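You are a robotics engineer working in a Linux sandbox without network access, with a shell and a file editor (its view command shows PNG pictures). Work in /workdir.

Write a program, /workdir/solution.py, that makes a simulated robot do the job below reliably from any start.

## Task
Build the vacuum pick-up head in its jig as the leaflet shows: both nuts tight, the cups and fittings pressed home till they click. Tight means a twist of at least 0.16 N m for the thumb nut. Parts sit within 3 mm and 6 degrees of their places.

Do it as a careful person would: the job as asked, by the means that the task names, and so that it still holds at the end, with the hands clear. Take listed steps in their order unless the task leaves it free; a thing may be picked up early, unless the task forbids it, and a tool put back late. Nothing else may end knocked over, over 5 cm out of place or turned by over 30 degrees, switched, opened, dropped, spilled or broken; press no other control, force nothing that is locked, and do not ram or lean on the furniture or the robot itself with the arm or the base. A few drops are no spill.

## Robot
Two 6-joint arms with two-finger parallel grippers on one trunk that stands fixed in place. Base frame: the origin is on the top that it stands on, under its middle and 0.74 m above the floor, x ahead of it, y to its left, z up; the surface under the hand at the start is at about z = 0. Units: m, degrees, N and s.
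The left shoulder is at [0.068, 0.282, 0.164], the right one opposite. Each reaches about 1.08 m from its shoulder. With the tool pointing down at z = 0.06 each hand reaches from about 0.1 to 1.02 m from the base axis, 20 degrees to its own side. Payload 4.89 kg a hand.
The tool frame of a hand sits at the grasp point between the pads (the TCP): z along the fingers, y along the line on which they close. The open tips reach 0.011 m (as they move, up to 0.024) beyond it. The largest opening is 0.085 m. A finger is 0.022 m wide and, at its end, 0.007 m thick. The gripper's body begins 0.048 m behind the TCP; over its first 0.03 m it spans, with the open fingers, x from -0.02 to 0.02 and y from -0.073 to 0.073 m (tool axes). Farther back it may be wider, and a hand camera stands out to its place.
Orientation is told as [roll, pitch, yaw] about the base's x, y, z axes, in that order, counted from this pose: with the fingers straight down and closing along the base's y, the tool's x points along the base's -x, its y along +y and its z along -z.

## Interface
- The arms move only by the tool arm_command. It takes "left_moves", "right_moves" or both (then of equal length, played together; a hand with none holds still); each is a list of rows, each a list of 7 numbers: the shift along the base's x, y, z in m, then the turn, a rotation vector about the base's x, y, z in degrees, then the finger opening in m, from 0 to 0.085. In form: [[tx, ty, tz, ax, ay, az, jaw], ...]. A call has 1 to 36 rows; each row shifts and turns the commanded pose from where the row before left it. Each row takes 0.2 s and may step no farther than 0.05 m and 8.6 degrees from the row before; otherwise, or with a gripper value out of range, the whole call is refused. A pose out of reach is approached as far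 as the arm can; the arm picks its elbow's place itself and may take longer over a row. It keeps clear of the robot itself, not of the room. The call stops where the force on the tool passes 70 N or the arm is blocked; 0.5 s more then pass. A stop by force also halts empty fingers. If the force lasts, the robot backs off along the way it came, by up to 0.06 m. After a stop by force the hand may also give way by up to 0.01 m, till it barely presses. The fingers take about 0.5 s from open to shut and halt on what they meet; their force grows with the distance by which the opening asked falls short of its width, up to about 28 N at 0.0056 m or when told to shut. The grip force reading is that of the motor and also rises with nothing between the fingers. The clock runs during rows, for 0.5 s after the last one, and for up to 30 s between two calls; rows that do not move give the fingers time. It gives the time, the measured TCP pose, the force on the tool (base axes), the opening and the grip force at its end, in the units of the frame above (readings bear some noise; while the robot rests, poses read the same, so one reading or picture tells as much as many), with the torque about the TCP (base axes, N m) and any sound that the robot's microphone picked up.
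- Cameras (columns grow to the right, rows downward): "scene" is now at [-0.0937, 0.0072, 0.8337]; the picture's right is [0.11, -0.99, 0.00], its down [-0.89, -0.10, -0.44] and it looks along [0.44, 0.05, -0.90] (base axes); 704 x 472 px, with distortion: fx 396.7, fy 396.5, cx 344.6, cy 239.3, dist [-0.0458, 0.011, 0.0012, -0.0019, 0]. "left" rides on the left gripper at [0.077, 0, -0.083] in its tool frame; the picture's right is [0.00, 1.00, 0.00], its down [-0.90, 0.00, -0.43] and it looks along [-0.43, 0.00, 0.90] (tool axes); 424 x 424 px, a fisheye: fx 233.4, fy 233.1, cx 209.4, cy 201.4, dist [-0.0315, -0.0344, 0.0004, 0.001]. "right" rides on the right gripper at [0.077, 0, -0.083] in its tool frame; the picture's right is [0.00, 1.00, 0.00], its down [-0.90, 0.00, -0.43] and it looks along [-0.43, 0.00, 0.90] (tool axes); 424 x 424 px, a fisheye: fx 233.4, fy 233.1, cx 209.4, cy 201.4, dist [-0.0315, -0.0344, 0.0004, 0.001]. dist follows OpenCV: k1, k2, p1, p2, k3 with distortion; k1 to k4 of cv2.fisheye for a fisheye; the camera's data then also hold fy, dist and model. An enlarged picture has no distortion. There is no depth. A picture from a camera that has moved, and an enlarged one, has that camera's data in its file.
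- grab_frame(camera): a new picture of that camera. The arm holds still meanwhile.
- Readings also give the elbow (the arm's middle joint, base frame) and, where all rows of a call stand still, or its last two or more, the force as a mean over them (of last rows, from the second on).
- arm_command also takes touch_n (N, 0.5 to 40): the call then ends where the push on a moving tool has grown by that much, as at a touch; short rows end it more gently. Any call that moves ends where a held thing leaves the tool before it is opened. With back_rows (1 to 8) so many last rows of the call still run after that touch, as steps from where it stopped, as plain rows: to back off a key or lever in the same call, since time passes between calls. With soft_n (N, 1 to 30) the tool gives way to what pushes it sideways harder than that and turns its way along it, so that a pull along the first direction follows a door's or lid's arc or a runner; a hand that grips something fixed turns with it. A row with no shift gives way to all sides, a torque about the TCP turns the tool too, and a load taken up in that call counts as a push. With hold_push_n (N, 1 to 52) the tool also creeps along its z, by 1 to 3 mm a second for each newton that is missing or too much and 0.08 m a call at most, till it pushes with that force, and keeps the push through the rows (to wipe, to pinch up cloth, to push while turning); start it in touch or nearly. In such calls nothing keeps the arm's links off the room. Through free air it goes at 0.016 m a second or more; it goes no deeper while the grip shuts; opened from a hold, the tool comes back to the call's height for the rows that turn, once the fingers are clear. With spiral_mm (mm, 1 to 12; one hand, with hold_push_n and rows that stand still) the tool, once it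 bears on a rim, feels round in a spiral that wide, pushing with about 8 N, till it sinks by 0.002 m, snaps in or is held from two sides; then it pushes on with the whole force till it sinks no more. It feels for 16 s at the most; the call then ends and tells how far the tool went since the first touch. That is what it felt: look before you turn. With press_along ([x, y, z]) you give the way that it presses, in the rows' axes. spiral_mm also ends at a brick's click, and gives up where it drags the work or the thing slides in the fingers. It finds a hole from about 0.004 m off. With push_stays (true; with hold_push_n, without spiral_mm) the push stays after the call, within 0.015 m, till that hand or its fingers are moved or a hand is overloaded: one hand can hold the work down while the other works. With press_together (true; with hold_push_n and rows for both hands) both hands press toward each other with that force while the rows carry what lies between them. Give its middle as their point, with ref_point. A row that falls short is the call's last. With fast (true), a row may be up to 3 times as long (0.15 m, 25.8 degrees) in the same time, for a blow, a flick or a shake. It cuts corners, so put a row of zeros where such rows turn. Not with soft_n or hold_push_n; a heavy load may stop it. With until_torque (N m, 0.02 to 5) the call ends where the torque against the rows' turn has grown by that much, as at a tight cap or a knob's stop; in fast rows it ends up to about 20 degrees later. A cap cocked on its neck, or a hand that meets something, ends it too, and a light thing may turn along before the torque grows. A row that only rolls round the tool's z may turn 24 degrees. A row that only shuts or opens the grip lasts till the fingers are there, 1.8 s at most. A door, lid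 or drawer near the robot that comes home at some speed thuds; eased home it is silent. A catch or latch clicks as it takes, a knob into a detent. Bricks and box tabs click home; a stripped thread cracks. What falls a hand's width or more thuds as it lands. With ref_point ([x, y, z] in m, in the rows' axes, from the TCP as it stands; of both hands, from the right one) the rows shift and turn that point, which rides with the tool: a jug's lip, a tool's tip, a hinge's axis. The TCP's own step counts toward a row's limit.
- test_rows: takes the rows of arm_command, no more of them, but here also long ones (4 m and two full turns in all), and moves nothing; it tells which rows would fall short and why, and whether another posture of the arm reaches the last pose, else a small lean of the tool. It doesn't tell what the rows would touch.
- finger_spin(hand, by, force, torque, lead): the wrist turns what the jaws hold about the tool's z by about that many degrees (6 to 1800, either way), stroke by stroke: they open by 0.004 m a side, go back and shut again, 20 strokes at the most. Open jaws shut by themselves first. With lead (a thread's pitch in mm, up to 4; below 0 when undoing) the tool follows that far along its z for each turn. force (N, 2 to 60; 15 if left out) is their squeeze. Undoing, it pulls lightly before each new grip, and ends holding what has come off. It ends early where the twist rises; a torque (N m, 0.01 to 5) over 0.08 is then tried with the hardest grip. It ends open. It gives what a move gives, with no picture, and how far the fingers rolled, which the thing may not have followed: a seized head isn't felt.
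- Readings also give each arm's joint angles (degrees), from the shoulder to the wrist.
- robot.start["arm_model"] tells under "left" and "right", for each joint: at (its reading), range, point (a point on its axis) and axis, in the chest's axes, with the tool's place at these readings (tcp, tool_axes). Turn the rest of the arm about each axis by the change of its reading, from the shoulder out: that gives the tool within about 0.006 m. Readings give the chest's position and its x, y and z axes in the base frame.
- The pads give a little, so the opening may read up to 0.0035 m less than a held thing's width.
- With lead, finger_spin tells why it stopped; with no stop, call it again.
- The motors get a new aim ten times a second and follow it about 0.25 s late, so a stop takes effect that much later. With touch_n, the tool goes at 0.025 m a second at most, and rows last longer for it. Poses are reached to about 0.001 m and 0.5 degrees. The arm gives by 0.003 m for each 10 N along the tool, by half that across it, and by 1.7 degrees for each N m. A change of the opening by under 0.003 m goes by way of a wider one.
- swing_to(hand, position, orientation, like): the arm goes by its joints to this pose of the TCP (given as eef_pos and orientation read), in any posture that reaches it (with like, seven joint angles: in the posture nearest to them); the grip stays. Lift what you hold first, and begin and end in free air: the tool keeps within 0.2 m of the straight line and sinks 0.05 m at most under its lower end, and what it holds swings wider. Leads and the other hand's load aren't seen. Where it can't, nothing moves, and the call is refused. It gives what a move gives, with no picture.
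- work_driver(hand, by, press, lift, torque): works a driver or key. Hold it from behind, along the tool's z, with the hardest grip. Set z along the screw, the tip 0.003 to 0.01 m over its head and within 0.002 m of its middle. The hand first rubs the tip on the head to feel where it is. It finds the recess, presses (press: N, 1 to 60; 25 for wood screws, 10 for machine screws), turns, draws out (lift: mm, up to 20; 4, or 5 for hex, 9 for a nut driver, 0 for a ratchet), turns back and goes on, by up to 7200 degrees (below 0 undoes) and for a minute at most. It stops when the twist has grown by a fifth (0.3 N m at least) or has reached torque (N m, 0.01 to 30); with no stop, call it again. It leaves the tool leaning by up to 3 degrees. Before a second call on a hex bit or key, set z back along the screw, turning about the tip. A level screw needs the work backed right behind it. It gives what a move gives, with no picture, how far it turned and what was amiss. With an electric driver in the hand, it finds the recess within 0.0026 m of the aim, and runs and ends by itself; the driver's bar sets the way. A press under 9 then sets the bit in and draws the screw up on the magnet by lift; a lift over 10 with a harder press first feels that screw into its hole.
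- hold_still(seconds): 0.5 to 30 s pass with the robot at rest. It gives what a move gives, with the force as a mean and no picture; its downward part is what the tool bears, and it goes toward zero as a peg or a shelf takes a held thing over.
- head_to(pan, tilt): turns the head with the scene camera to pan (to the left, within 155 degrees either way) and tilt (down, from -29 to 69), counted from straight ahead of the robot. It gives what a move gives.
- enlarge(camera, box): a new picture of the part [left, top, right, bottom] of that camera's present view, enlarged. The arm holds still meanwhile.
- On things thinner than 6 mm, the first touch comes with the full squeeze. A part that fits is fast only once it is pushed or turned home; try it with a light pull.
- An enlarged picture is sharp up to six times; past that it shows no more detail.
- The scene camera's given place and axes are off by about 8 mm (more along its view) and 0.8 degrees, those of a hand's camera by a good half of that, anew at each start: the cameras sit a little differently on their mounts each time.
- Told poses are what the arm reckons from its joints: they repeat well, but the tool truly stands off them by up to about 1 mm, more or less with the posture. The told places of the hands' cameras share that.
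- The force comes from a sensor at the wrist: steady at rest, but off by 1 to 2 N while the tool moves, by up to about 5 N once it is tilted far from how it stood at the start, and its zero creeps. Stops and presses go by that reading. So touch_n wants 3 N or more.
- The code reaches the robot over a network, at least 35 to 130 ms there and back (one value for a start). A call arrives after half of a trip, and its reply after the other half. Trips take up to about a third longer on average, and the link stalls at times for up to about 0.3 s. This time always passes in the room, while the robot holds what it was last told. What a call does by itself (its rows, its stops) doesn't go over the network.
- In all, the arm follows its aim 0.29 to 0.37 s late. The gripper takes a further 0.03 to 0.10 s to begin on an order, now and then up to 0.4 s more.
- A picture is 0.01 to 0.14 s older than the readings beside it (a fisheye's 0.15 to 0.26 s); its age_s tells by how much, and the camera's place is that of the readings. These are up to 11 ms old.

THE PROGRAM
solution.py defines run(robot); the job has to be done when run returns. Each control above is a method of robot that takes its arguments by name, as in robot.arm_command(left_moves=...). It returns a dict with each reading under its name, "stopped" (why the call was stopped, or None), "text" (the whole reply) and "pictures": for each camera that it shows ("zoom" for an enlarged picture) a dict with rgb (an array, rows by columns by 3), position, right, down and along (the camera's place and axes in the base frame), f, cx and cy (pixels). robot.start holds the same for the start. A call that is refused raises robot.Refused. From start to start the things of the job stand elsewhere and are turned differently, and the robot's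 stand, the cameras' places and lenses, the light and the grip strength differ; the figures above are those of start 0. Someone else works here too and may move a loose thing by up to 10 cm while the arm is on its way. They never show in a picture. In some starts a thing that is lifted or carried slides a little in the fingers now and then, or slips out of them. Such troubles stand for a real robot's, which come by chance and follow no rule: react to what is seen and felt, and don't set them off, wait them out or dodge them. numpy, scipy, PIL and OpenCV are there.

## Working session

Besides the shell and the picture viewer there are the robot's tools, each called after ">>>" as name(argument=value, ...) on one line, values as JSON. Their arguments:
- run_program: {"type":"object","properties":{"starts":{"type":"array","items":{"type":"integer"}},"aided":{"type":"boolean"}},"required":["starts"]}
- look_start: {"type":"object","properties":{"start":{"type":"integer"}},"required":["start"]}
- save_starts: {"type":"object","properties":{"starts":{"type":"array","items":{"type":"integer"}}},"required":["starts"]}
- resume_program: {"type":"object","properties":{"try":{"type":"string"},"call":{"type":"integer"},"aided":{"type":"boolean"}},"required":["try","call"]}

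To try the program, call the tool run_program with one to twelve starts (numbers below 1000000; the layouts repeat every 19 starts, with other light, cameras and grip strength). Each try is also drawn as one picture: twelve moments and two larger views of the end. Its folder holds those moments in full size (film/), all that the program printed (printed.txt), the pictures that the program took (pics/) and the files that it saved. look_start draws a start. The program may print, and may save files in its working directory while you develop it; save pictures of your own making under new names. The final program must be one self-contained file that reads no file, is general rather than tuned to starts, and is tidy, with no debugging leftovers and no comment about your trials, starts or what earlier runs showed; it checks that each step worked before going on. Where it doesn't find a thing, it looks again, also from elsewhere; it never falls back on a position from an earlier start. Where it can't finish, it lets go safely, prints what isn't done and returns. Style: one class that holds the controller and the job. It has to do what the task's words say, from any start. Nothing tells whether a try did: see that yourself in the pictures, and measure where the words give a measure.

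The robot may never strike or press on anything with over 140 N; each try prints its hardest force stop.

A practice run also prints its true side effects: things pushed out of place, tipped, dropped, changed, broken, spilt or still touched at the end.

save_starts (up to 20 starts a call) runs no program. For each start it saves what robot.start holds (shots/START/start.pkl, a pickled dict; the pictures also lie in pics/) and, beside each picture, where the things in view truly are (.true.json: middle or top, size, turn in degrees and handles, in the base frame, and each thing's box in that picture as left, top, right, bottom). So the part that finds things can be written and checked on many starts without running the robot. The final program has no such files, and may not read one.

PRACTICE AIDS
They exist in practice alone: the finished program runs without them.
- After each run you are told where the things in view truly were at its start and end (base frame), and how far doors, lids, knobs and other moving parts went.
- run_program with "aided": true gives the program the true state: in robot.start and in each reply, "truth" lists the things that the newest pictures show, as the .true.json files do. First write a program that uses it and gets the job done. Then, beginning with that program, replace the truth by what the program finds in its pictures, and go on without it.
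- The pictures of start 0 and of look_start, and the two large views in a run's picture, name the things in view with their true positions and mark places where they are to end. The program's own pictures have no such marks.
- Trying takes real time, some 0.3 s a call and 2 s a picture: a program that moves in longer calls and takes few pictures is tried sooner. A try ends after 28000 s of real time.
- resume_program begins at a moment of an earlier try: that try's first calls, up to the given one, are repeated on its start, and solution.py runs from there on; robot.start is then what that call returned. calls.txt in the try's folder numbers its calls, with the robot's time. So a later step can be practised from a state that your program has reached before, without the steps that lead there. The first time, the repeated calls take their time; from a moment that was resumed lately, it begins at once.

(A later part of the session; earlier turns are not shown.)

View /tmp/end0.png

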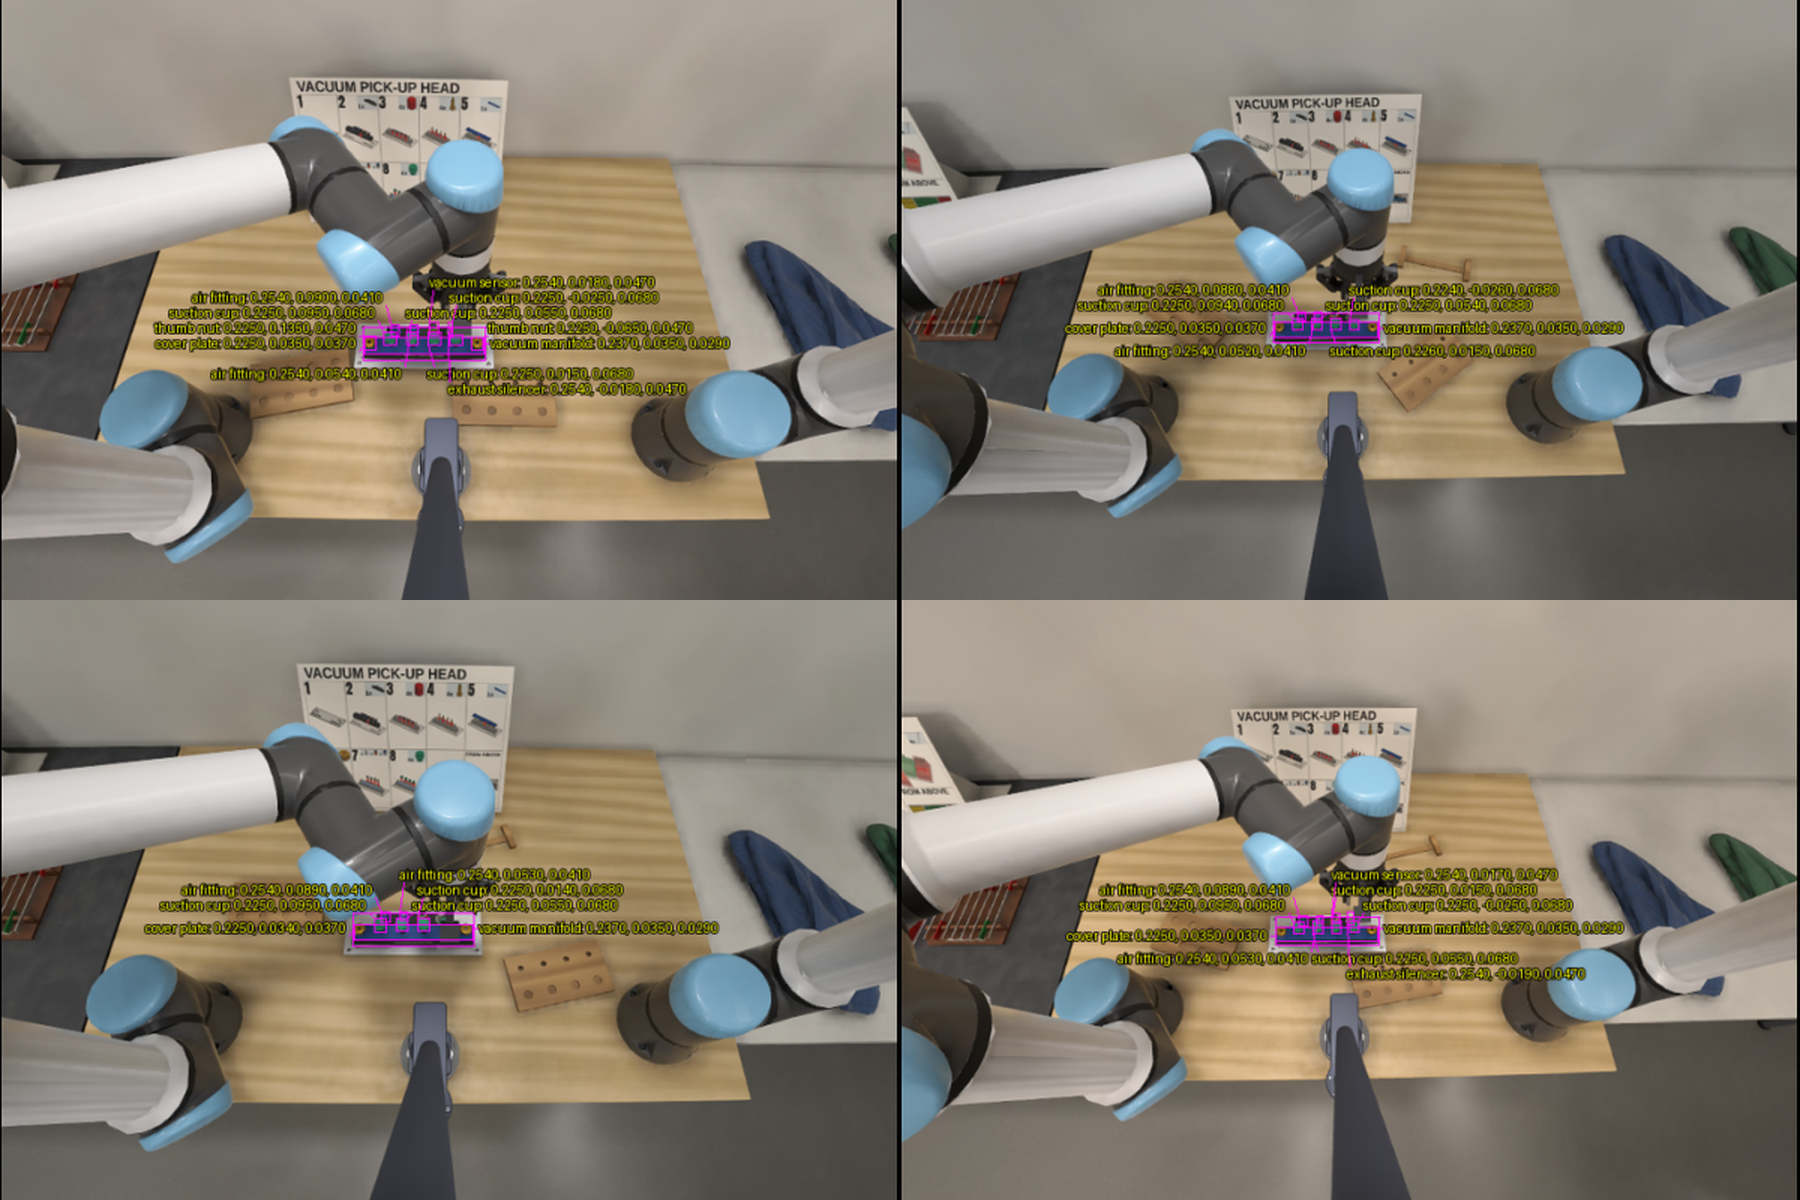

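View /tmp/end1.png

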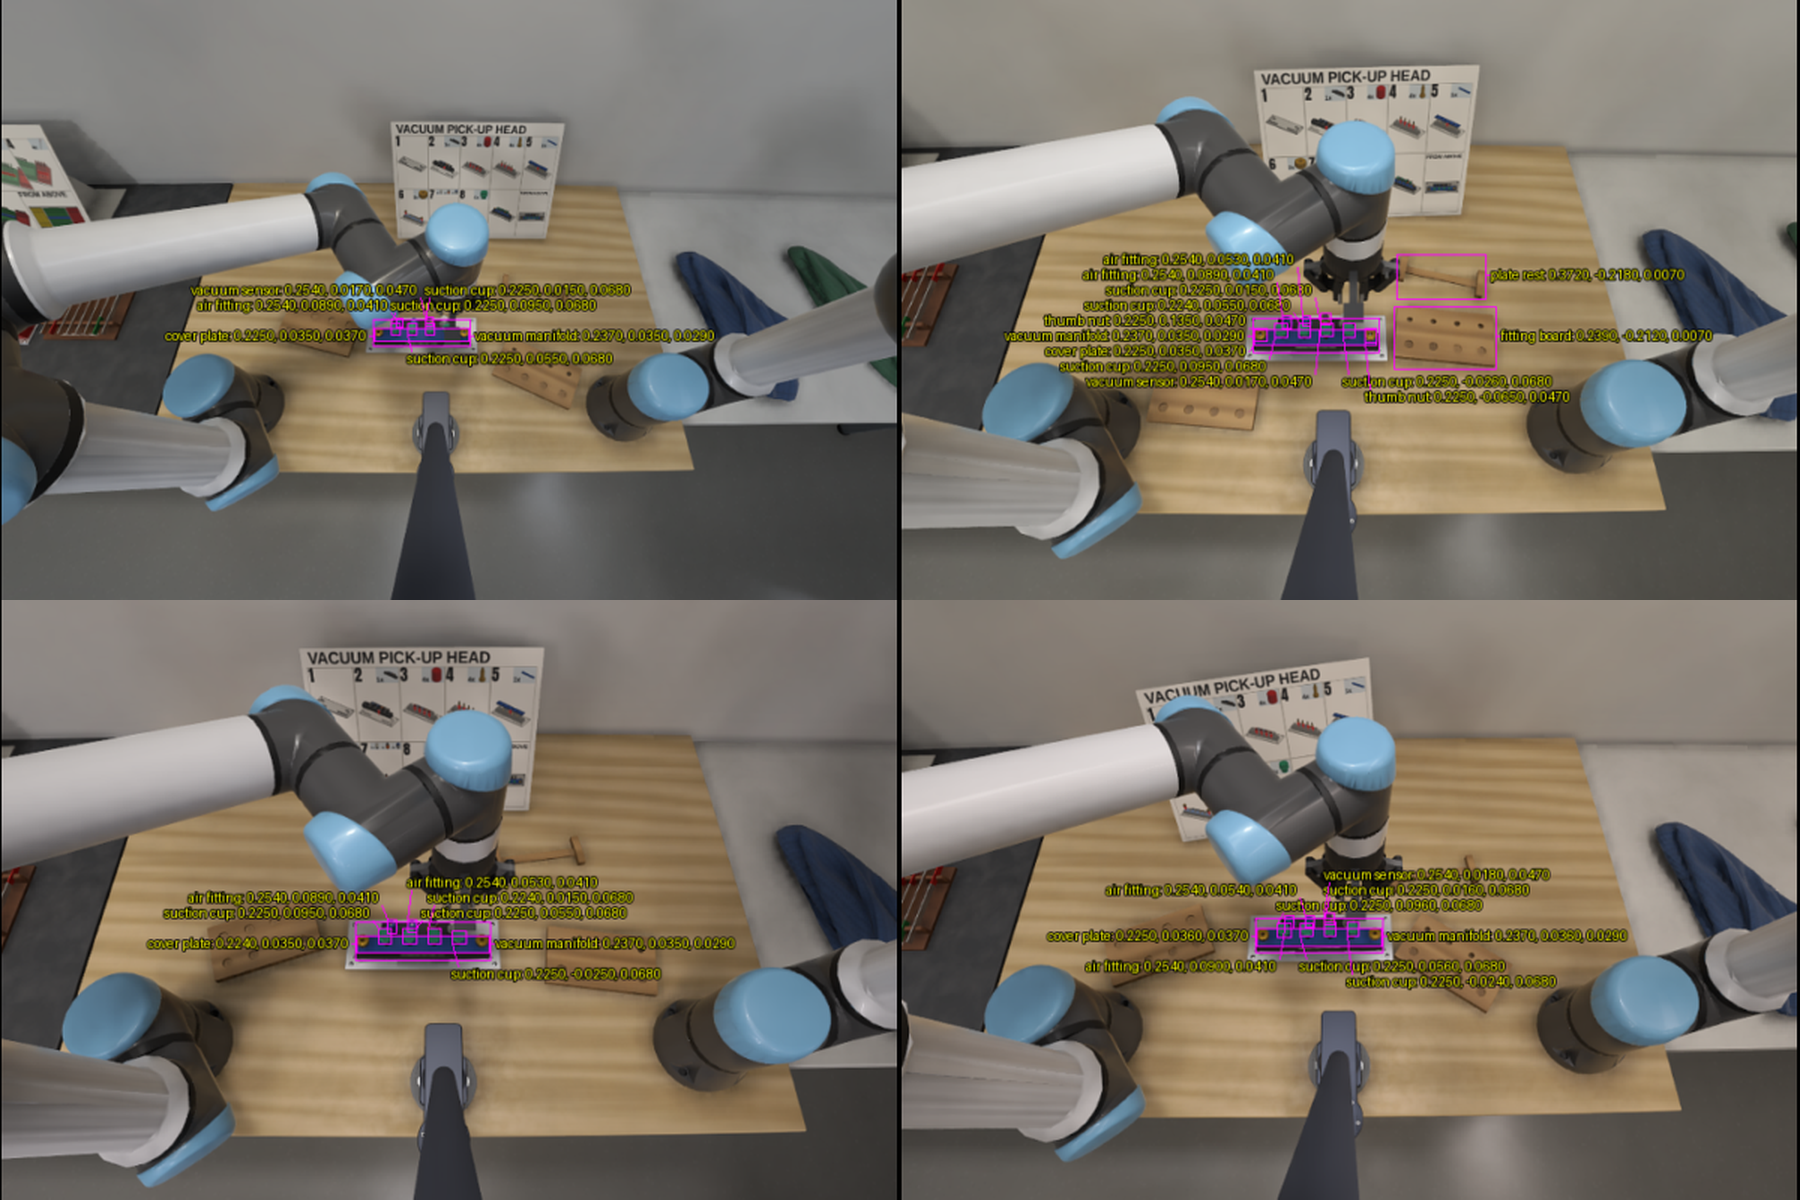

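```bash
cd /workdir; sed -n 1,520p solution.py
```

```text
"""Builds the vacuum pick-up head in its jig, in the order of the leaflet."""
from collections import Counter
from itertools import chain, product
from types import SimpleNamespace as Record

import cv2
import numpy as np
from scipy.optimize import least_squares
from scipy.spatial.transform import Rotation

# ---------------------------------------------------------------- the robot
SIDE = {"left": 1, "right": -1}
OTHER = {"left": "right", "right": "left"}
WRIST_OFFSET = 0.134            # how far the tool hangs beside the arm's plane
POINTING_DOWN = np.diag([-1.0, 1.0, -1.0])
CAMERA_PLACE = np.array([0.077, 0.0, -0.083])
CAMERA_AXES = Rotation.from_euler("ZX", [90, -25.48], degrees=True).as_matrix()
FINGER_HALF_WIDTH = 0.011
PAD_LENGTH = 0.0375
WIDE_OPEN = 0.085
BASE_RADIUS = 0.115             # how far the pads have to keep from the middle of an arm's foot
PITCH_RANGE = (-33, 66)         # beyond these the camera or the palm comes down on the table
PATIENCE = 8                    # tries for one step of the leaflet
SWEEP = ((0.38, 0.42), (0.38, 0.21), (0.38, 0), (0.15, 0.22), (0.15, 0), (0.15, -0.22), (0.38, -0.21), (0.38, -0.42))

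# ---------------------------------------------------------------- the things
# The manifold's frame: the middle of its top between the studs, x along it, y toward the ports.
BORES = (-0.06, -0.02, 0.02, 0.06)
STUDS = (-0.1, 0.1)
PORTS = ((-0.054, "fitting"), (-0.018, "fitting"), (0.018, "sensor"), (0.054, "silencer"))
PORT_ROW = 0.029
RING_RADII = (0.011, 0.006)
COVER_SIZE = (0.224, 0.030, 0.006)
JIG_SIZE = (0.268, 0.092)
JIG_SCREW = (0.1242, 0.0375)
JIG_NEST = (0, -0.0103, 0.026)  # the manifold's place in the jig's frame
BOARD_SIZE = (0.190, 0.104)
BOARD_TOP = 0.014
BOARD_POCKETS = (0.138, 0.052)  # the span of a board's two rows of pockets
LEAFLET_LEAN = 30
WOOD = np.array([1.0, 0.8, 0.55])

# The boxes (low corner, high corner) that things fill, in their own frames.
BOXES = {
    "manifold": [((-0.115, -0.017, -0.026), (0.115, 0.017, 0)), ((-0.072, 0.017, -0.026), (0.072, 0.041, 0))]
                + [((x - 0.003, -0.003, 0), (x + 0.003, 0.003, 0.015)) for x in STUDS],
    "cover": [((-0.112, -0.015, 0), (0.112, 0.015, 0.006))],
    "jig": [((-0.134, -0.046, -0.008), (0.134, 0.046, 0))]
           + [((x - 0.039, -0.035, 0), (x + 0.039, 0.014, 0.010)) for x in (-0.085, 0.085)],
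    "board": [((-0.095, -0.052, -BOARD_TOP), (0.095, 0.052, 0))],
    "rests": [((x - 0.009, -0.032, -0.014), (x + 0.009, 0.032, 0)) for x in (-0.08, 0.08)]
             + [((-0.08, -0.009, -0.014), (0.08, 0.009, -0.010))],
    "leaflet": [((0, -0.28, 0), (0.3, 0.28, 0.35))],
    "stem": [((-0.007, -0.007, 0), (0.007, 0.007, 0.005)), ((-0.004, -0.004, 0), (0.004, 0.004, 0.035))],
}

# Long things: height is that of the frame where the thing is laid out, window what a picture of it
# has to hold, section its sides and faces, depth how far the fingertips go below its top and span how
# far from its middle they can hold it.
LONG = {
    "jig": Record(height=0.008, window=((-0.134, -0.046, 0), (0.134, 0.046, 0))),
    "manifold": Record(height=0.026, window=((-0.065, 0.018, 0), (0.065, 0.040, 0)),
                       section=((-0.017, 0.041), (-0.026, 0)), depth=0.018, span=0.06),
    "cover": Record(height=0.014, window=BOXES["cover"][0],
                    section=((-0.015, 0.015), (0, 0.006)), depth=0.005, span=0.1),
}

# Round parts, upright: profile and holes are (height, radius) from the foot up; painted and waist are the
# heights that have the paint and that the pads can hold; foot is the foot's height where the part is
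# laid out, bite the fingertips' height on it.
STUB = [(0, 0.003), (0.001, 0.004), (0.008, 0.004)]
ROUND = {
    "buffer": Record(paint="red", foot=0.010, width=0.014, bite=0.007, painted=(0, 0.016), waist=(0.001, 0.015),
                     holes=[], profile=[(0, 0.006), (0.001, 0.007), (0.015, 0.007), (0.016, 0.006)]),
    "stem": Record(paint="brass", foot=0.010, width=0.008, bite=0.012, painted=(0, 0.035), waist=(0.012, 0.028),
                   holes=[(0.035, 0.0011)],
                   profile=[(0, 0.0062), (0.0008, 0.007), (0.005, 0.007), (0.005, 0.004), (0.028, 0.004),
                            (0.028, 0.0025), (0.0342, 0.0025), (0.035, 0.0017)]),
    "nut": Record(paint="brass", foot=0.0, width=0.022, bite=0.004, painted=(0, 0.015), waist=(0.004, 0.015),
                  holes=[(0, 0.0033), (0.015, 0.0033)],
                  profile=[(0, 0.0075), (0.004, 0.0075), (0.004, 0.0107), (0.0145, 0.0107), (0.015, 0.010)]),
    "fitting": Record(paint="blue", foot=0.006, width=0.016, bite=0.017, painted=(0.023, 0.029), waist=(0.008, 0.023),
                      holes=[(0.029, 0.003)],
                      profile=STUB + [(0.008, 0.0075), (0.0229, 0.0075), (0.023, 0.007), (0.0284, 0.007),
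                                      (0.029, 0.0064)]),
    "sensor": Record(paint="orange", foot=0.006, width=0.018, bite=0.018, painted=(0.0081, 0.030), waist=(0.008, 0.030),
                     holes=[], profile=STUB + [(0.0081, 0.009), (0.030, 0.009), (0.0301, 0.008), (0.034, 0.008),
                                               (0.034, 0.006), (0.041, 0.006)]),
    "silencer": Record(paint="white", foot=0.006, width=0.0156, bite=0.020, painted=(0.014, 0.042),
                       waist=(0.014, 0.040), holes=[],
                       profile=STUB + [(0.008, 0.008), (0.0139, 0.008), (0.014, 0.0078), (0.0405, 0.0078),
                                       (0.042, 0.0063)]),
    "cup": Record(paint="green", foot=0.010, width=0.0205, bite=0.008, painted=(0, 0.023), waist=(0.011, 0.023),
                  holes=[(0, 0.0042)],
                  profile=[(0, 0.007), (0.008, 0.007), (0.0115, 0.010), (0.014, 0.008), (0.0168, 0.0101),
                           (0.0193, 0.008), (0.023, 0.0105)]),
}
for _kind, _part in ROUND.items():
    _part.length, _part.radius = np.max(_part.profile, axis=0)
    _part.window = ((-_part.radius, -_part.radius, 0), (_part.radius, _part.radius, _part.length))
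    _part.guises = [_kind]
    BOXES.setdefault(_kind, [_part.window])
PARTS = tuple(ROUND)
# On the blue cover a fitting is known by its metal body.
ROUND["fitting's body"] = Record(**{**vars(ROUND["fitting"]), "paint": "white", "painted": (0, 0.0229)})
ROUND["fitting"].guises.append("fitting's body")
RISES = (-0.01, 0.005, 0.025, 0.05)     # heights at which a fallen long thing is sought, over that of its laying out
BOARDS = (("buffer", "stem"), ("cup", "fitting", "sensor", "silencer"))

# Where a part's foot first meets its seat and where it ends, in the manifold's frame.
SEAT = {"buffer": (0, -0.0215), "stem": (0, -0.0055), "cover": (0.0295, 0), "nut": (0.015, 0.006),
        "fitting": (0, -0.008), "sensor": (0, -0.008), "silencer": (0, -0.008), "cup": (0.0295, 0.0225)}
LEAFLET = ([("manifold", 0, 0)] + [(kind, x, 0) for kind in ("buffer", "stem") for x in BORES] + [("cover", 0, 0)]
           + [("nut", x, 0) for x in STUDS] + [(kind, x, PORT_ROW) for x, kind in PORTS]
           + [("cup", x, 0) for x in BORES])
NUT_TORQUE = 0.25
NUT_LEAD = 1.0

Setback = RuntimeError          # raised where a step does not go as it should


# ---------------------------------------------------------------- geometry
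def rigid(axes=np.eye(3), place=(0, 0, 0)):
    pose = np.eye(4)
    pose[:3, :3], pose[:3, 3] = axes, place
    return pose


def level(place, yaw=0.0, pitch=0.0, roll=0.0):
    return rigid(Rotation.from_euler("ZYX", [yaw, pitch, roll], degrees=True).as_matrix(), place)


def tool_axes(yaw, pitch=0.0, roll=0.0):
    return Rotation.from_euler("ZYX", [yaw, pitch, roll], degrees=True).as_matrix() @ POINTING_DOWN


def tool_angles(pose):
    return Rotation.from_matrix(pose[:3, :3] @ POINTING_DOWN).as_euler("ZYX", degrees=True)


def carried(pose, points):
    return np.asarray(points) @ pose[:3, :3].T + pose[:3, 3]


def nudged(pose, change):
    """The pose shifted and turned (radians) in its own axes."""
    return pose @ rigid(Rotation.from_rotvec(change[3:]).as_matrix(), change[:3])


def raised(pose, height):
    return rigid(place=(0, 0, height)) @ pose


def lifted(tool, height):
    """A tool's pose this much higher: drawn back along its fingers if they point nearly down."""
    return rigid(place=tool[:3, 2] / tool[2, 2] * height) @ tool if tool[2, 2] < -0.9 else raised(tool, height)


def cleared(tool, floor):
    """A tool's pose over this one and no lower than the floor; a tool that lies far over is turned upright."""
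    yaw, pitch, _ = tool_angles(tool)
    return lifted(rigid(tool_axes(yaw), tool[:3, 3]) if pitch > 35 else tool, max(0, floor - tool[2, 3]))


def apart(first, second):
    """How far two poses are apart, in m and in degrees."""
    turn = Rotation.from_matrix(first[:3, :3].T @ second[:3, :3]).magnitude()
    return np.linalg.norm(first[:3, 3] - second[:3, 3]), np.degrees(turn)


def span(first, second):
    """The distance between two places as seen from above."""
    return np.hypot(first[0] - second[0], first[1] - second[1])


def wrapped(angle, period=360):
    return (angle + period / 2) % period - period / 2


def bearing(vector):
    return np.degrees(np.arctan2(vector[1], vector[0]))


def heading(angle):
    return np.array([np.cos(np.radians(angle)), np.sin(np.radians(angle)), 0.0])


def lean(pose):
    return np.degrees(np.arccos(np.clip(pose[2, 2], -1, 1)))


def grid(*axes):
    return np.array(list(product(*axes)))


def corners(low, high, margin=0.0):
    return grid(*zip(np.subtract(low, margin), np.add(high, margin)))


def circle(centre, radius, count=48, inward=False):
    """An outline: points, tangents and outward directions."""
    angles = np.arange(count) * 2 * np.pi / count
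    out = np.stack([np.cos(angles), np.sin(angles), 0 * angles], 1)
    return np.stack([np.add(centre, radius * out), np.cross([0, 0, 1], out), -out if inward else out])


def line(start, end, out, count):
    points = np.linspace(start, end, count)
    along = (points[-1] - points[0]) / np.linalg.norm(points[-1] - points[0])
    return np.stack([points, np.tile(along, (count, 1)), np.tile(out, (count, 1))])


def rectangle(length, width, z=0.0):
    x, y, corner = length / 2, width / 2, 0.003
    sides = [line((corner - x, s * y, z), (x - corner, s * y, z), (0, s, 0), 70) for s in (-1, 1)]
    return sides + [line((s * x, corner - y, z), (s * x, y - corner, z), (s, 0, 0), 24) for s in (-1, 1)]


def rims(kind, pose):
    """Points on the rims of a round part."""
    return carried(pose, np.concatenate([circle((0, 0, z), r, 16)[0] for z, r in ROUND[kind].profile]))


def boxes_of(kind, pose):
    return [(pose, low, high) for low, high in BOXES[kind]]


def gaps(points, boxes):
    """The least distance from the points to each of the boxes (pose, low corner, high corner)."""
    local = [((points - pose[:3, 3]) @ pose[:3, :3], low, high) for pose, low, high in boxes]
    return np.array([np.linalg.norm(np.maximum(np.maximum(low - p, p - high), 0), axis=-1).min()
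                     for p, low, high in local])


def gap(points, boxes):
    return gaps(points, boxes).min(initial=1.0)


# ---------------------------------------------------------------- the gripper
def tip_reach(opening):
    """How far the fingertips stand out beyond the tool's point at this opening."""
    return np.sqrt(0.05715 ** 2 - (opening / 2 - 0.006) ** 2) - 0.03285


def grasp_pose(point, yaw, pitch, width):
    """The tool's pose that has its fingertips at this point when they close on this width."""
    axes = tool_axes(yaw, pitch)
    return rigid(axes, point - axes[:, 2] * tip_reach(width))


def finger_points(opening):
    """Points on the fingers, in the tool's frame."""
    rungs = [(0.011, 0, 0), (0.011, 0.0075, 0), (0.011, 0.0075, 0.009), (0.007, 0.012, 0.0065), (0.007, 0.015, 0.011),
             (0.011, 0.0075, 0.02), (0.007, 0.015, 0.025), (0.02, 0.02, 0.04), (0.02, 0.035, 0.04)]
    tip = tip_reach(opening)
    return np.array([[x * half, side * (opening / 2 + out), tip - back]
                     for half, out, back in rungs for x in (-1, -0.5, 0, 0.5, 1) for side in (-1, 1)])


def body_points():
    """Points on the palm, the camera and the wrist, in the tool's frame."""
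    palm = grid((-0.02, 0, 0.02), np.linspace(-0.073, 0.073, 13), (-0.048, -0.063, -0.078))
    camera = carried(rigid(CAMERA_AXES, CAMERA_PLACE),
                     grid((-0.016, 0, 0.016), (-0.016, 0, 0.016), (0.002, -0.014, -0.03)))
    wrist = [circle((0, 0, -z), 0.04 if z < 0.2 else 0.06, 16)[0] for z in np.arange(0.09, 0.33, 0.02)]
    return np.concatenate([palm, camera, *wrist])


def gripper_boxes(tool, opening):
    """What the gripper hides from its own camera."""
    tip, inner, half = tip_reach(opening) + 0.001, opening / 2 - 0.0007, FINGER_HALF_WIDTH + 0.001
    boxes = [(tool, (-0.021, -0.075, -0.12), (0.021, 0.075, -0.03))]
    for side in (tool, tool @ level((0, 0, 0), 180)):
        boxes += [(side, (-half, inner, -0.03), (half, inner + 0.010, tip)),
                  (side, (-half, inner, -0.03), (half, inner + 0.018, tip - 0.018)),
                  (side, (-0.02, inner + 0.003, -0.03), (0.02, inner + 0.035, tip - PAD_LENGTH + 0.003))]
    return boxes


BODY = body_points()
TABLE = (np.eye(4), (-1, -1, -1), (1, 1, -0.0005))


# ---------------------------------------------------------------- pictures
def project(view, points):
    local = (np.asarray(points) - view.pose[:3, 3]) @ view.pose[:3, :3]
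    return local[..., :2] / np.maximum(local[..., 2:], 1e-3) * view.f + view.centre


def on_plane(view, pixels, z):
    flat = (np.asarray(pixels, float) - view.centre) / view.f
    rays = np.concatenate([flat, np.ones(flat.shape[:-1] + (1,))], -1) @ view.pose[:3, :3].T
    return view.pose[:3, 3] + rays * (z - view.pose[2, 3]) / rays[..., 2:]


def pixels_per_metre(view, place):
    return view.f / np.linalg.norm(place - view.pose[:3, 3])


def sampled(image, pixels):
    return cv2.remap(image.astype(np.float32), pixels[None].astype(np.float32), None, cv2.INTER_LINEAR)[0]


def fill_hull(mask, pixels, value):
    hull = cv2.convexHull(np.round(np.clip(pixels, -5e3, 5e3) * 8).astype(np.int32))
    cv2.fillConvexPoly(mask, hull, int(value), shift=3)


def hidden(view, points):
    """Which points lie behind or in one of the view's boxes."""
    covered = np.zeros(len(points), bool)
    for pose, low, high in view.boxes:
        inverse = np.linalg.inv(pose)
        eye = carried(inverse, view.pose[:3, 3])
        rays = carried(inverse, points) - eye + 1e-12
        first, second = (np.asarray(low) - eye) / rays, (np.asarray(high) - eye) / rays
        enter, leave = np.minimum(first, second).max(1), np.maximum(first, second).min(1)
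        covered |= (enter < leave) & (enter < 1) & (leave > 0)
    return covered


def paints(rgb):
    """Masks of the colours that the parts have, from a white-balanced picture."""
    red, green, blue = np.moveaxis(rgb + 4, -1, 0)
    warm, cool, bright = np.log(red / green), np.log(blue / green), rgb.max(-1)
    lit, wood = bright > 24, (warm > 0.1) & (cool < -0.2)
    light = np.clip(0.62 * np.median(np.append(green[wood], 100)), 52, 70)
    return {"red": lit & (warm > 0.75) & (cool > -0.55),
            "orange": lit & (warm > 0.56) & (cool < -0.55) & (warm > 0.45 - 0.12 * cool),
            "brass": lit & (cool < -0.72) & (warm < 0.5 - 0.12 * cool),
            "green": (bright > 14) & (warm < -0.2) & (cool < 0.0),
            "blue": lit & (cool > 0.17) & (warm < 0.02),
            "white": (np.abs(warm - 0.06) < 0.16) & (cool > -0.27) & (cool < 0.1) & (bright > light)}


def patches(view, mask, z, smallest):
    """The patches of a mask on the table, as if they lay flat at this height; cut tells that one may go on
    beyond the picture."""
    found = []
    mask = cv2.morphologyEx(mask.astype(np.uint8), cv2.MORPH_CLOSE, np.ones((3, 3), np.uint8))
    for contour in cv2.findContours(mask, cv2.RETR_EXTERNAL, cv2.CHAIN_APPROX_NONE)[0]:
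        rim = (on_plane(view, contour[:, 0], z)[:, :2] * 1000).astype(np.float32)
        (x, y), sides, angle = cv2.minAreaRect(rim)
        area = cv2.contourArea(rim) / 1e6
        if area > smallest and -60 < x < 560 and abs(y) < 560:
            found.append(Record(place=np.array([x / 1000, y / 1000, z]), area=area, long=max(sides) / 1000,
                                short=min(sides) / 1000,
                                angle=wrapped(angle + 90 * (sides[1] > sides[0]) + 90, 180) - 90,
                                cut=contour.min() == 0 or (contour[:, 0] == view.size - 1).any()))
    return found


# ---------------------------------------------------------------- fitting outlines to pictures
def find_edges(view, pose, outline, reach):
    """Where the outline's points lie in the picture, searched square to it within reach."""
    (points, tangents, outward), colours = outline
    world = carried(pose, points)
    pixels = project(view, world)
    along = project(view, carried(pose, points + 1e-4 * tangents)) - pixels
    normals = along[:, ::-1] * [1, -1] / np.maximum(np.linalg.norm(along, axis=1, keepdims=True), 1e-9)
    normals *= np.sign(np.sum(normals * (project(view, carried(pose, points + 1e-4 * outward)) - pixels), 1))[:, None]
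    keep = ((pixels > 5) & (pixels < view.size - 6)).all(1) & ~hidden(view, world)
    if keep.sum() < 8:
        return None
    points, pixels, normals, colours = points[keep], pixels[keep], normals[keep], colours[keep]
    scale = view.f / np.maximum((world[keep] - view.pose[:3, 3]) @ view.pose[:3, 2], 0.02)
    half = int(2 * max(reach * np.median(scale), 2.5)) + 5
    steps = np.arange(-half, half + 1) / 2
    probes = (pixels[:, None] + steps[:, None] * normals[:, None]).astype(np.float32)
    shades = cv2.remap(view.rgb, probes, None, cv2.INTER_LINEAR, borderMode=cv2.BORDER_REPLICATE)
    # Blue is too dark to go by brightness.
    shades -= shades.mean(-1, keepdims=True) * (colours == "blue")[:, None, None]
    slope = np.linalg.norm(shades[:, 6:-4] - shades[:, 4:-6], axis=-1)
    fits = np.ones(slope.shape)
    for colour in set(colours) - {""}:
        painted = cv2.remap(view.paints[colour].astype(np.uint8), probes[colours == colour], None, cv2.INTER_NEAREST)
        fits[colours == colour] = painted[:, :-10] * (1 - 0.75 * painted[:, 10:])
    best = np.clip((slope * fits).argmax(1), 1, slope.shape[1] - 2)
    index = np.arange(len(best))
    before, peak, after = (slope[index, best + k] for k in (-1, 0, 1))
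    between = np.clip(0.5 * (before - after) / np.minimum(before - 2 * peak + after, -1e-6), -1, 1)
    found = (peak > 2.5) & (fits[index, best] > 0)
    edges = pixels + (steps[best + 5] + between / 2)[:, None] * normals
    return Record(view=view, sought=len(found), points=points[found], edges=edges[found],
                  normals=normals[found], scale=scale[found])


def fit(views, outline_of, pose, slack, reaches=(0.002, 0.001, 0.0007), mount_slack=(0,) * 6):
    """Fits a thing's pose to the edges in the views; slack (m, degrees; own axes) tells how far it
    may be off. With mount_slack the camera's mount is fitted too. Returns the pose and the share
    of its outline that the pictures confirm."""
    slack = np.array([*slack, *mount_slack]) * np.tile([1, 1, 1, *np.radians([1, 1, 1])], 2)
    free, amounts = slack > 0, np.zeros(np.count_nonzero(slack))
    eyes = [view.pose for view in views]

    def posed(amounts):
        change = np.zeros(12)
        change[free] = amounts * slack[free]
        for view, eye in zip(views, eyes):
            view.pose = nudged(eye, change[6:])
        return nudged(pose, change[:6])

    def misses(amounts):
        trial = posed(amounts)
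        return np.concatenate([np.sum((project(m.view, carried(trial, m.points)) - m.edges) * m.normals, 1) / m.scale
                               for m in matches])

    def cost(amounts):
        miss, soft = misses(amounts), reach / 4
        weight = np.sqrt(25 * len(views) / len(miss)) / 1e-4
        return np.r_[weight * soft * np.sign(miss) * np.sqrt(np.log1p((miss / soft) ** 2)), amounts]

    for reach in reaches:
        trial = posed(amounts)
        matches = [m for m in (find_edges(view, trial, outline_of(view, trial), reach) for view in views) if m]
        if sum(len(m.points) for m in matches) < 12:
            return trial, 0.0
        amounts = least_squares(cost, amounts, max_nfev=25).x
    tolerance = np.maximum(0.0004, 1.2 / np.concatenate([m.scale for m in matches]))
    share = np.sum(np.abs(misses(amounts)) < tolerance) / sum(m.sought for m in matches)
    return posed(amounts), share


def joined(pieces):
    """One outline from (piece, colour of its inner side) pairs."""
    return (np.concatenate([piece for piece, _ in pieces], 1),
            np.array([colour for piece, colour in pieces for _ in range(piece.shape[1])], str))


def ring_outline(*_):
    return joined([(circle((x, PORT_ROW, 0), radius, inward=radius < 0.01), ROUND[kind].paint)
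                   for x, kind in PORTS for radius in RING_RADII])


def cover_outline(view, pose):
    """The cover's frame is in the middle of its underside; a side that shows ends at the lower edge."""
    eye = carried(np.linalg.inv(pose), view.pose[:3, 3])
    return joined([(bottom if (eye - top[0, 0]) @ top[2, 0] > 0 else top, "blue")
                   for top, bottom in zip(rectangle(*COVER_SIZE), rectangle(*COVER_SIZE[:2]))])


def screw_outline(*_):
    return joined([(circle((x * JIG_SCREW[0], y * JIG_SCREW[1], 0), 0.004, 24), "") for x in (-1, 1) for y in (-1, 1)])


def jig_outline(*_):
    return joined([(piece, "") for piece in rectangle(*JIG_SIZE, -0.0004) + [screw_outline()[0]]])


def board_outline(*_):
    return joined([(piece, "") for piece in rectangle(*BOARD_SIZE)])


OUTLINES = {"jig": jig_outline, "manifold": ring_outline, "cover": cover_outline}


def silhouette(view, pose, kind):
    """The mask of a round part's paint as the view would show it."""
    part = ROUND[kind]
    mask = np.zeros(view.size[::-1], np.uint8)
    circles = [project(view, carried(pose, circle((0, 0, z), r, 32)[0])) for z, r in part.profile]
    eye = carried(np.linalg.inv(pose), view.pose[:3, 3])
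    heights = np.array(part.profile)[:, 0]
    middles = (heights[1:] + heights[:-1]) / 2
    for k in np.argsort(-np.abs(middles - eye[2])):
        fill_hull(mask, np.r_[circles[k], circles[k + 1]], part.painted[0] <= middles[k] <= part.painted[1])
    return mask


def round_outline(kind, floor=-1.0, whole=False):
    """The outline of a round part's paint above the floor; with whole, its other rims and sides too."""
    part = ROUND[kind]

    def outline(view, pose):
        eye = carried(np.linalg.inv(pose), view.pose[:3, 3])
        pieces = [circle((0, 0, z), r, int(r * 9000)) for z, r in part.profile + part.holes]
        for (z0, r0), (z1, r1) in zip(part.profile, part.profile[1:]):
            if z1 - z0 < 0.002:
                continue
            cosine = (r0 + (r1 - r0) / (z1 - z0) * (eye[2] - z0)) / max(np.hypot(*eye[:2]), 1e-6)
            for side in (-1, 1) if abs(cosine) < 0.95 else ():
                out = heading(bearing(eye) + side * np.degrees(np.arccos(cosine)))
                pieces.append(line(r0 * out + (0, 0, z0), r1 * out + (0, 0, z1), out, int((z1 - z0) * 1400)))
        shape = np.concatenate(pieces, 1)
        points, _, outward = shape
        sight = (eye - points) / np.linalg.norm(eye - points, axis=1, keepdims=True)
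        x, y, z = np.moveaxis(points + np.geomspace(0.0004, 0.04, 30)[:, None, None] * sight, -1, 0)
        in_sight = (np.hypot(x, y) > np.interp(z, *np.transpose(part.profile), 0, 0) - 1e-4).all(0)
        mask = silhouette(view, pose, kind)
        depth = cv2.distanceTransform(mask, cv2.DIST_L2, 3) + cv2.distanceTransform(1 - mask, cv2.DIST_L2, 3)
        world = carried(pose, points)
        pixels = project(view, world)
        outside = project(view, carried(pose, points + 0.0004 * outward)) - pixels
        outside = pixels + 2.5 * outside / np.maximum(np.linalg.norm(outside, axis=1, keepdims=True), 1e-9)
        at, beyond = (tuple(np.clip(np.round(p), 0, view.size - 1).astype(int).T[::-1]) for p in (pixels, outside))
        painted = (points[:, 2] >= part.painted[0]) & (points[:, 2] <= part.painted[1])
        border, above = painted & (depth[at] < 1.5) & (mask[beyond] == 0), world[:, 2] > floor
        return joined([(shape[:, above & border], part.paint), (shape[:, above & in_sight & ~border & whole], "")])

    return outline


def overlap(view, pose, kind, margin=0):
    """How well a round part's paint agrees with the picture (1 at best), for shifts of up to margin pixels."""
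    mask = silhouette(view, pose, kind)
    left, top, width, height = cv2.boundingRect(mask)
    if width == 0:
        return np.zeros((2 * margin + 1,) * 2, np.float32)
    rim = max(2, int(0.002 * pixels_per_metre(view, pose[:3, 3])))
    shape = np.pad(mask[top:top + height, left:left + width], rim)
    halo = cv2.dilate(shape, np.ones((2 * rim + 1,) * 2, np.uint8)) - shape
    pattern = (shape / shape.sum() - 0.7 * halo / halo.sum()).astype(np.float32)
    paint = np.pad(view.paints[ROUND[kind].paint].astype(np.float32), margin + rim)
    return cv2.matchTemplate(paint[top:top + height + 2 * (margin + rim), left:left + width + 2 * (margin + rim)],
                             pattern, cv2.TM_CCORR)


def matched(view, pose, kind, within):
    """The pose of a round part, slid at its height to where its paint shows, and how well that agrees."""
    middle = carried(pose, (0, 0, np.mean(ROUND[kind].painted)))
```

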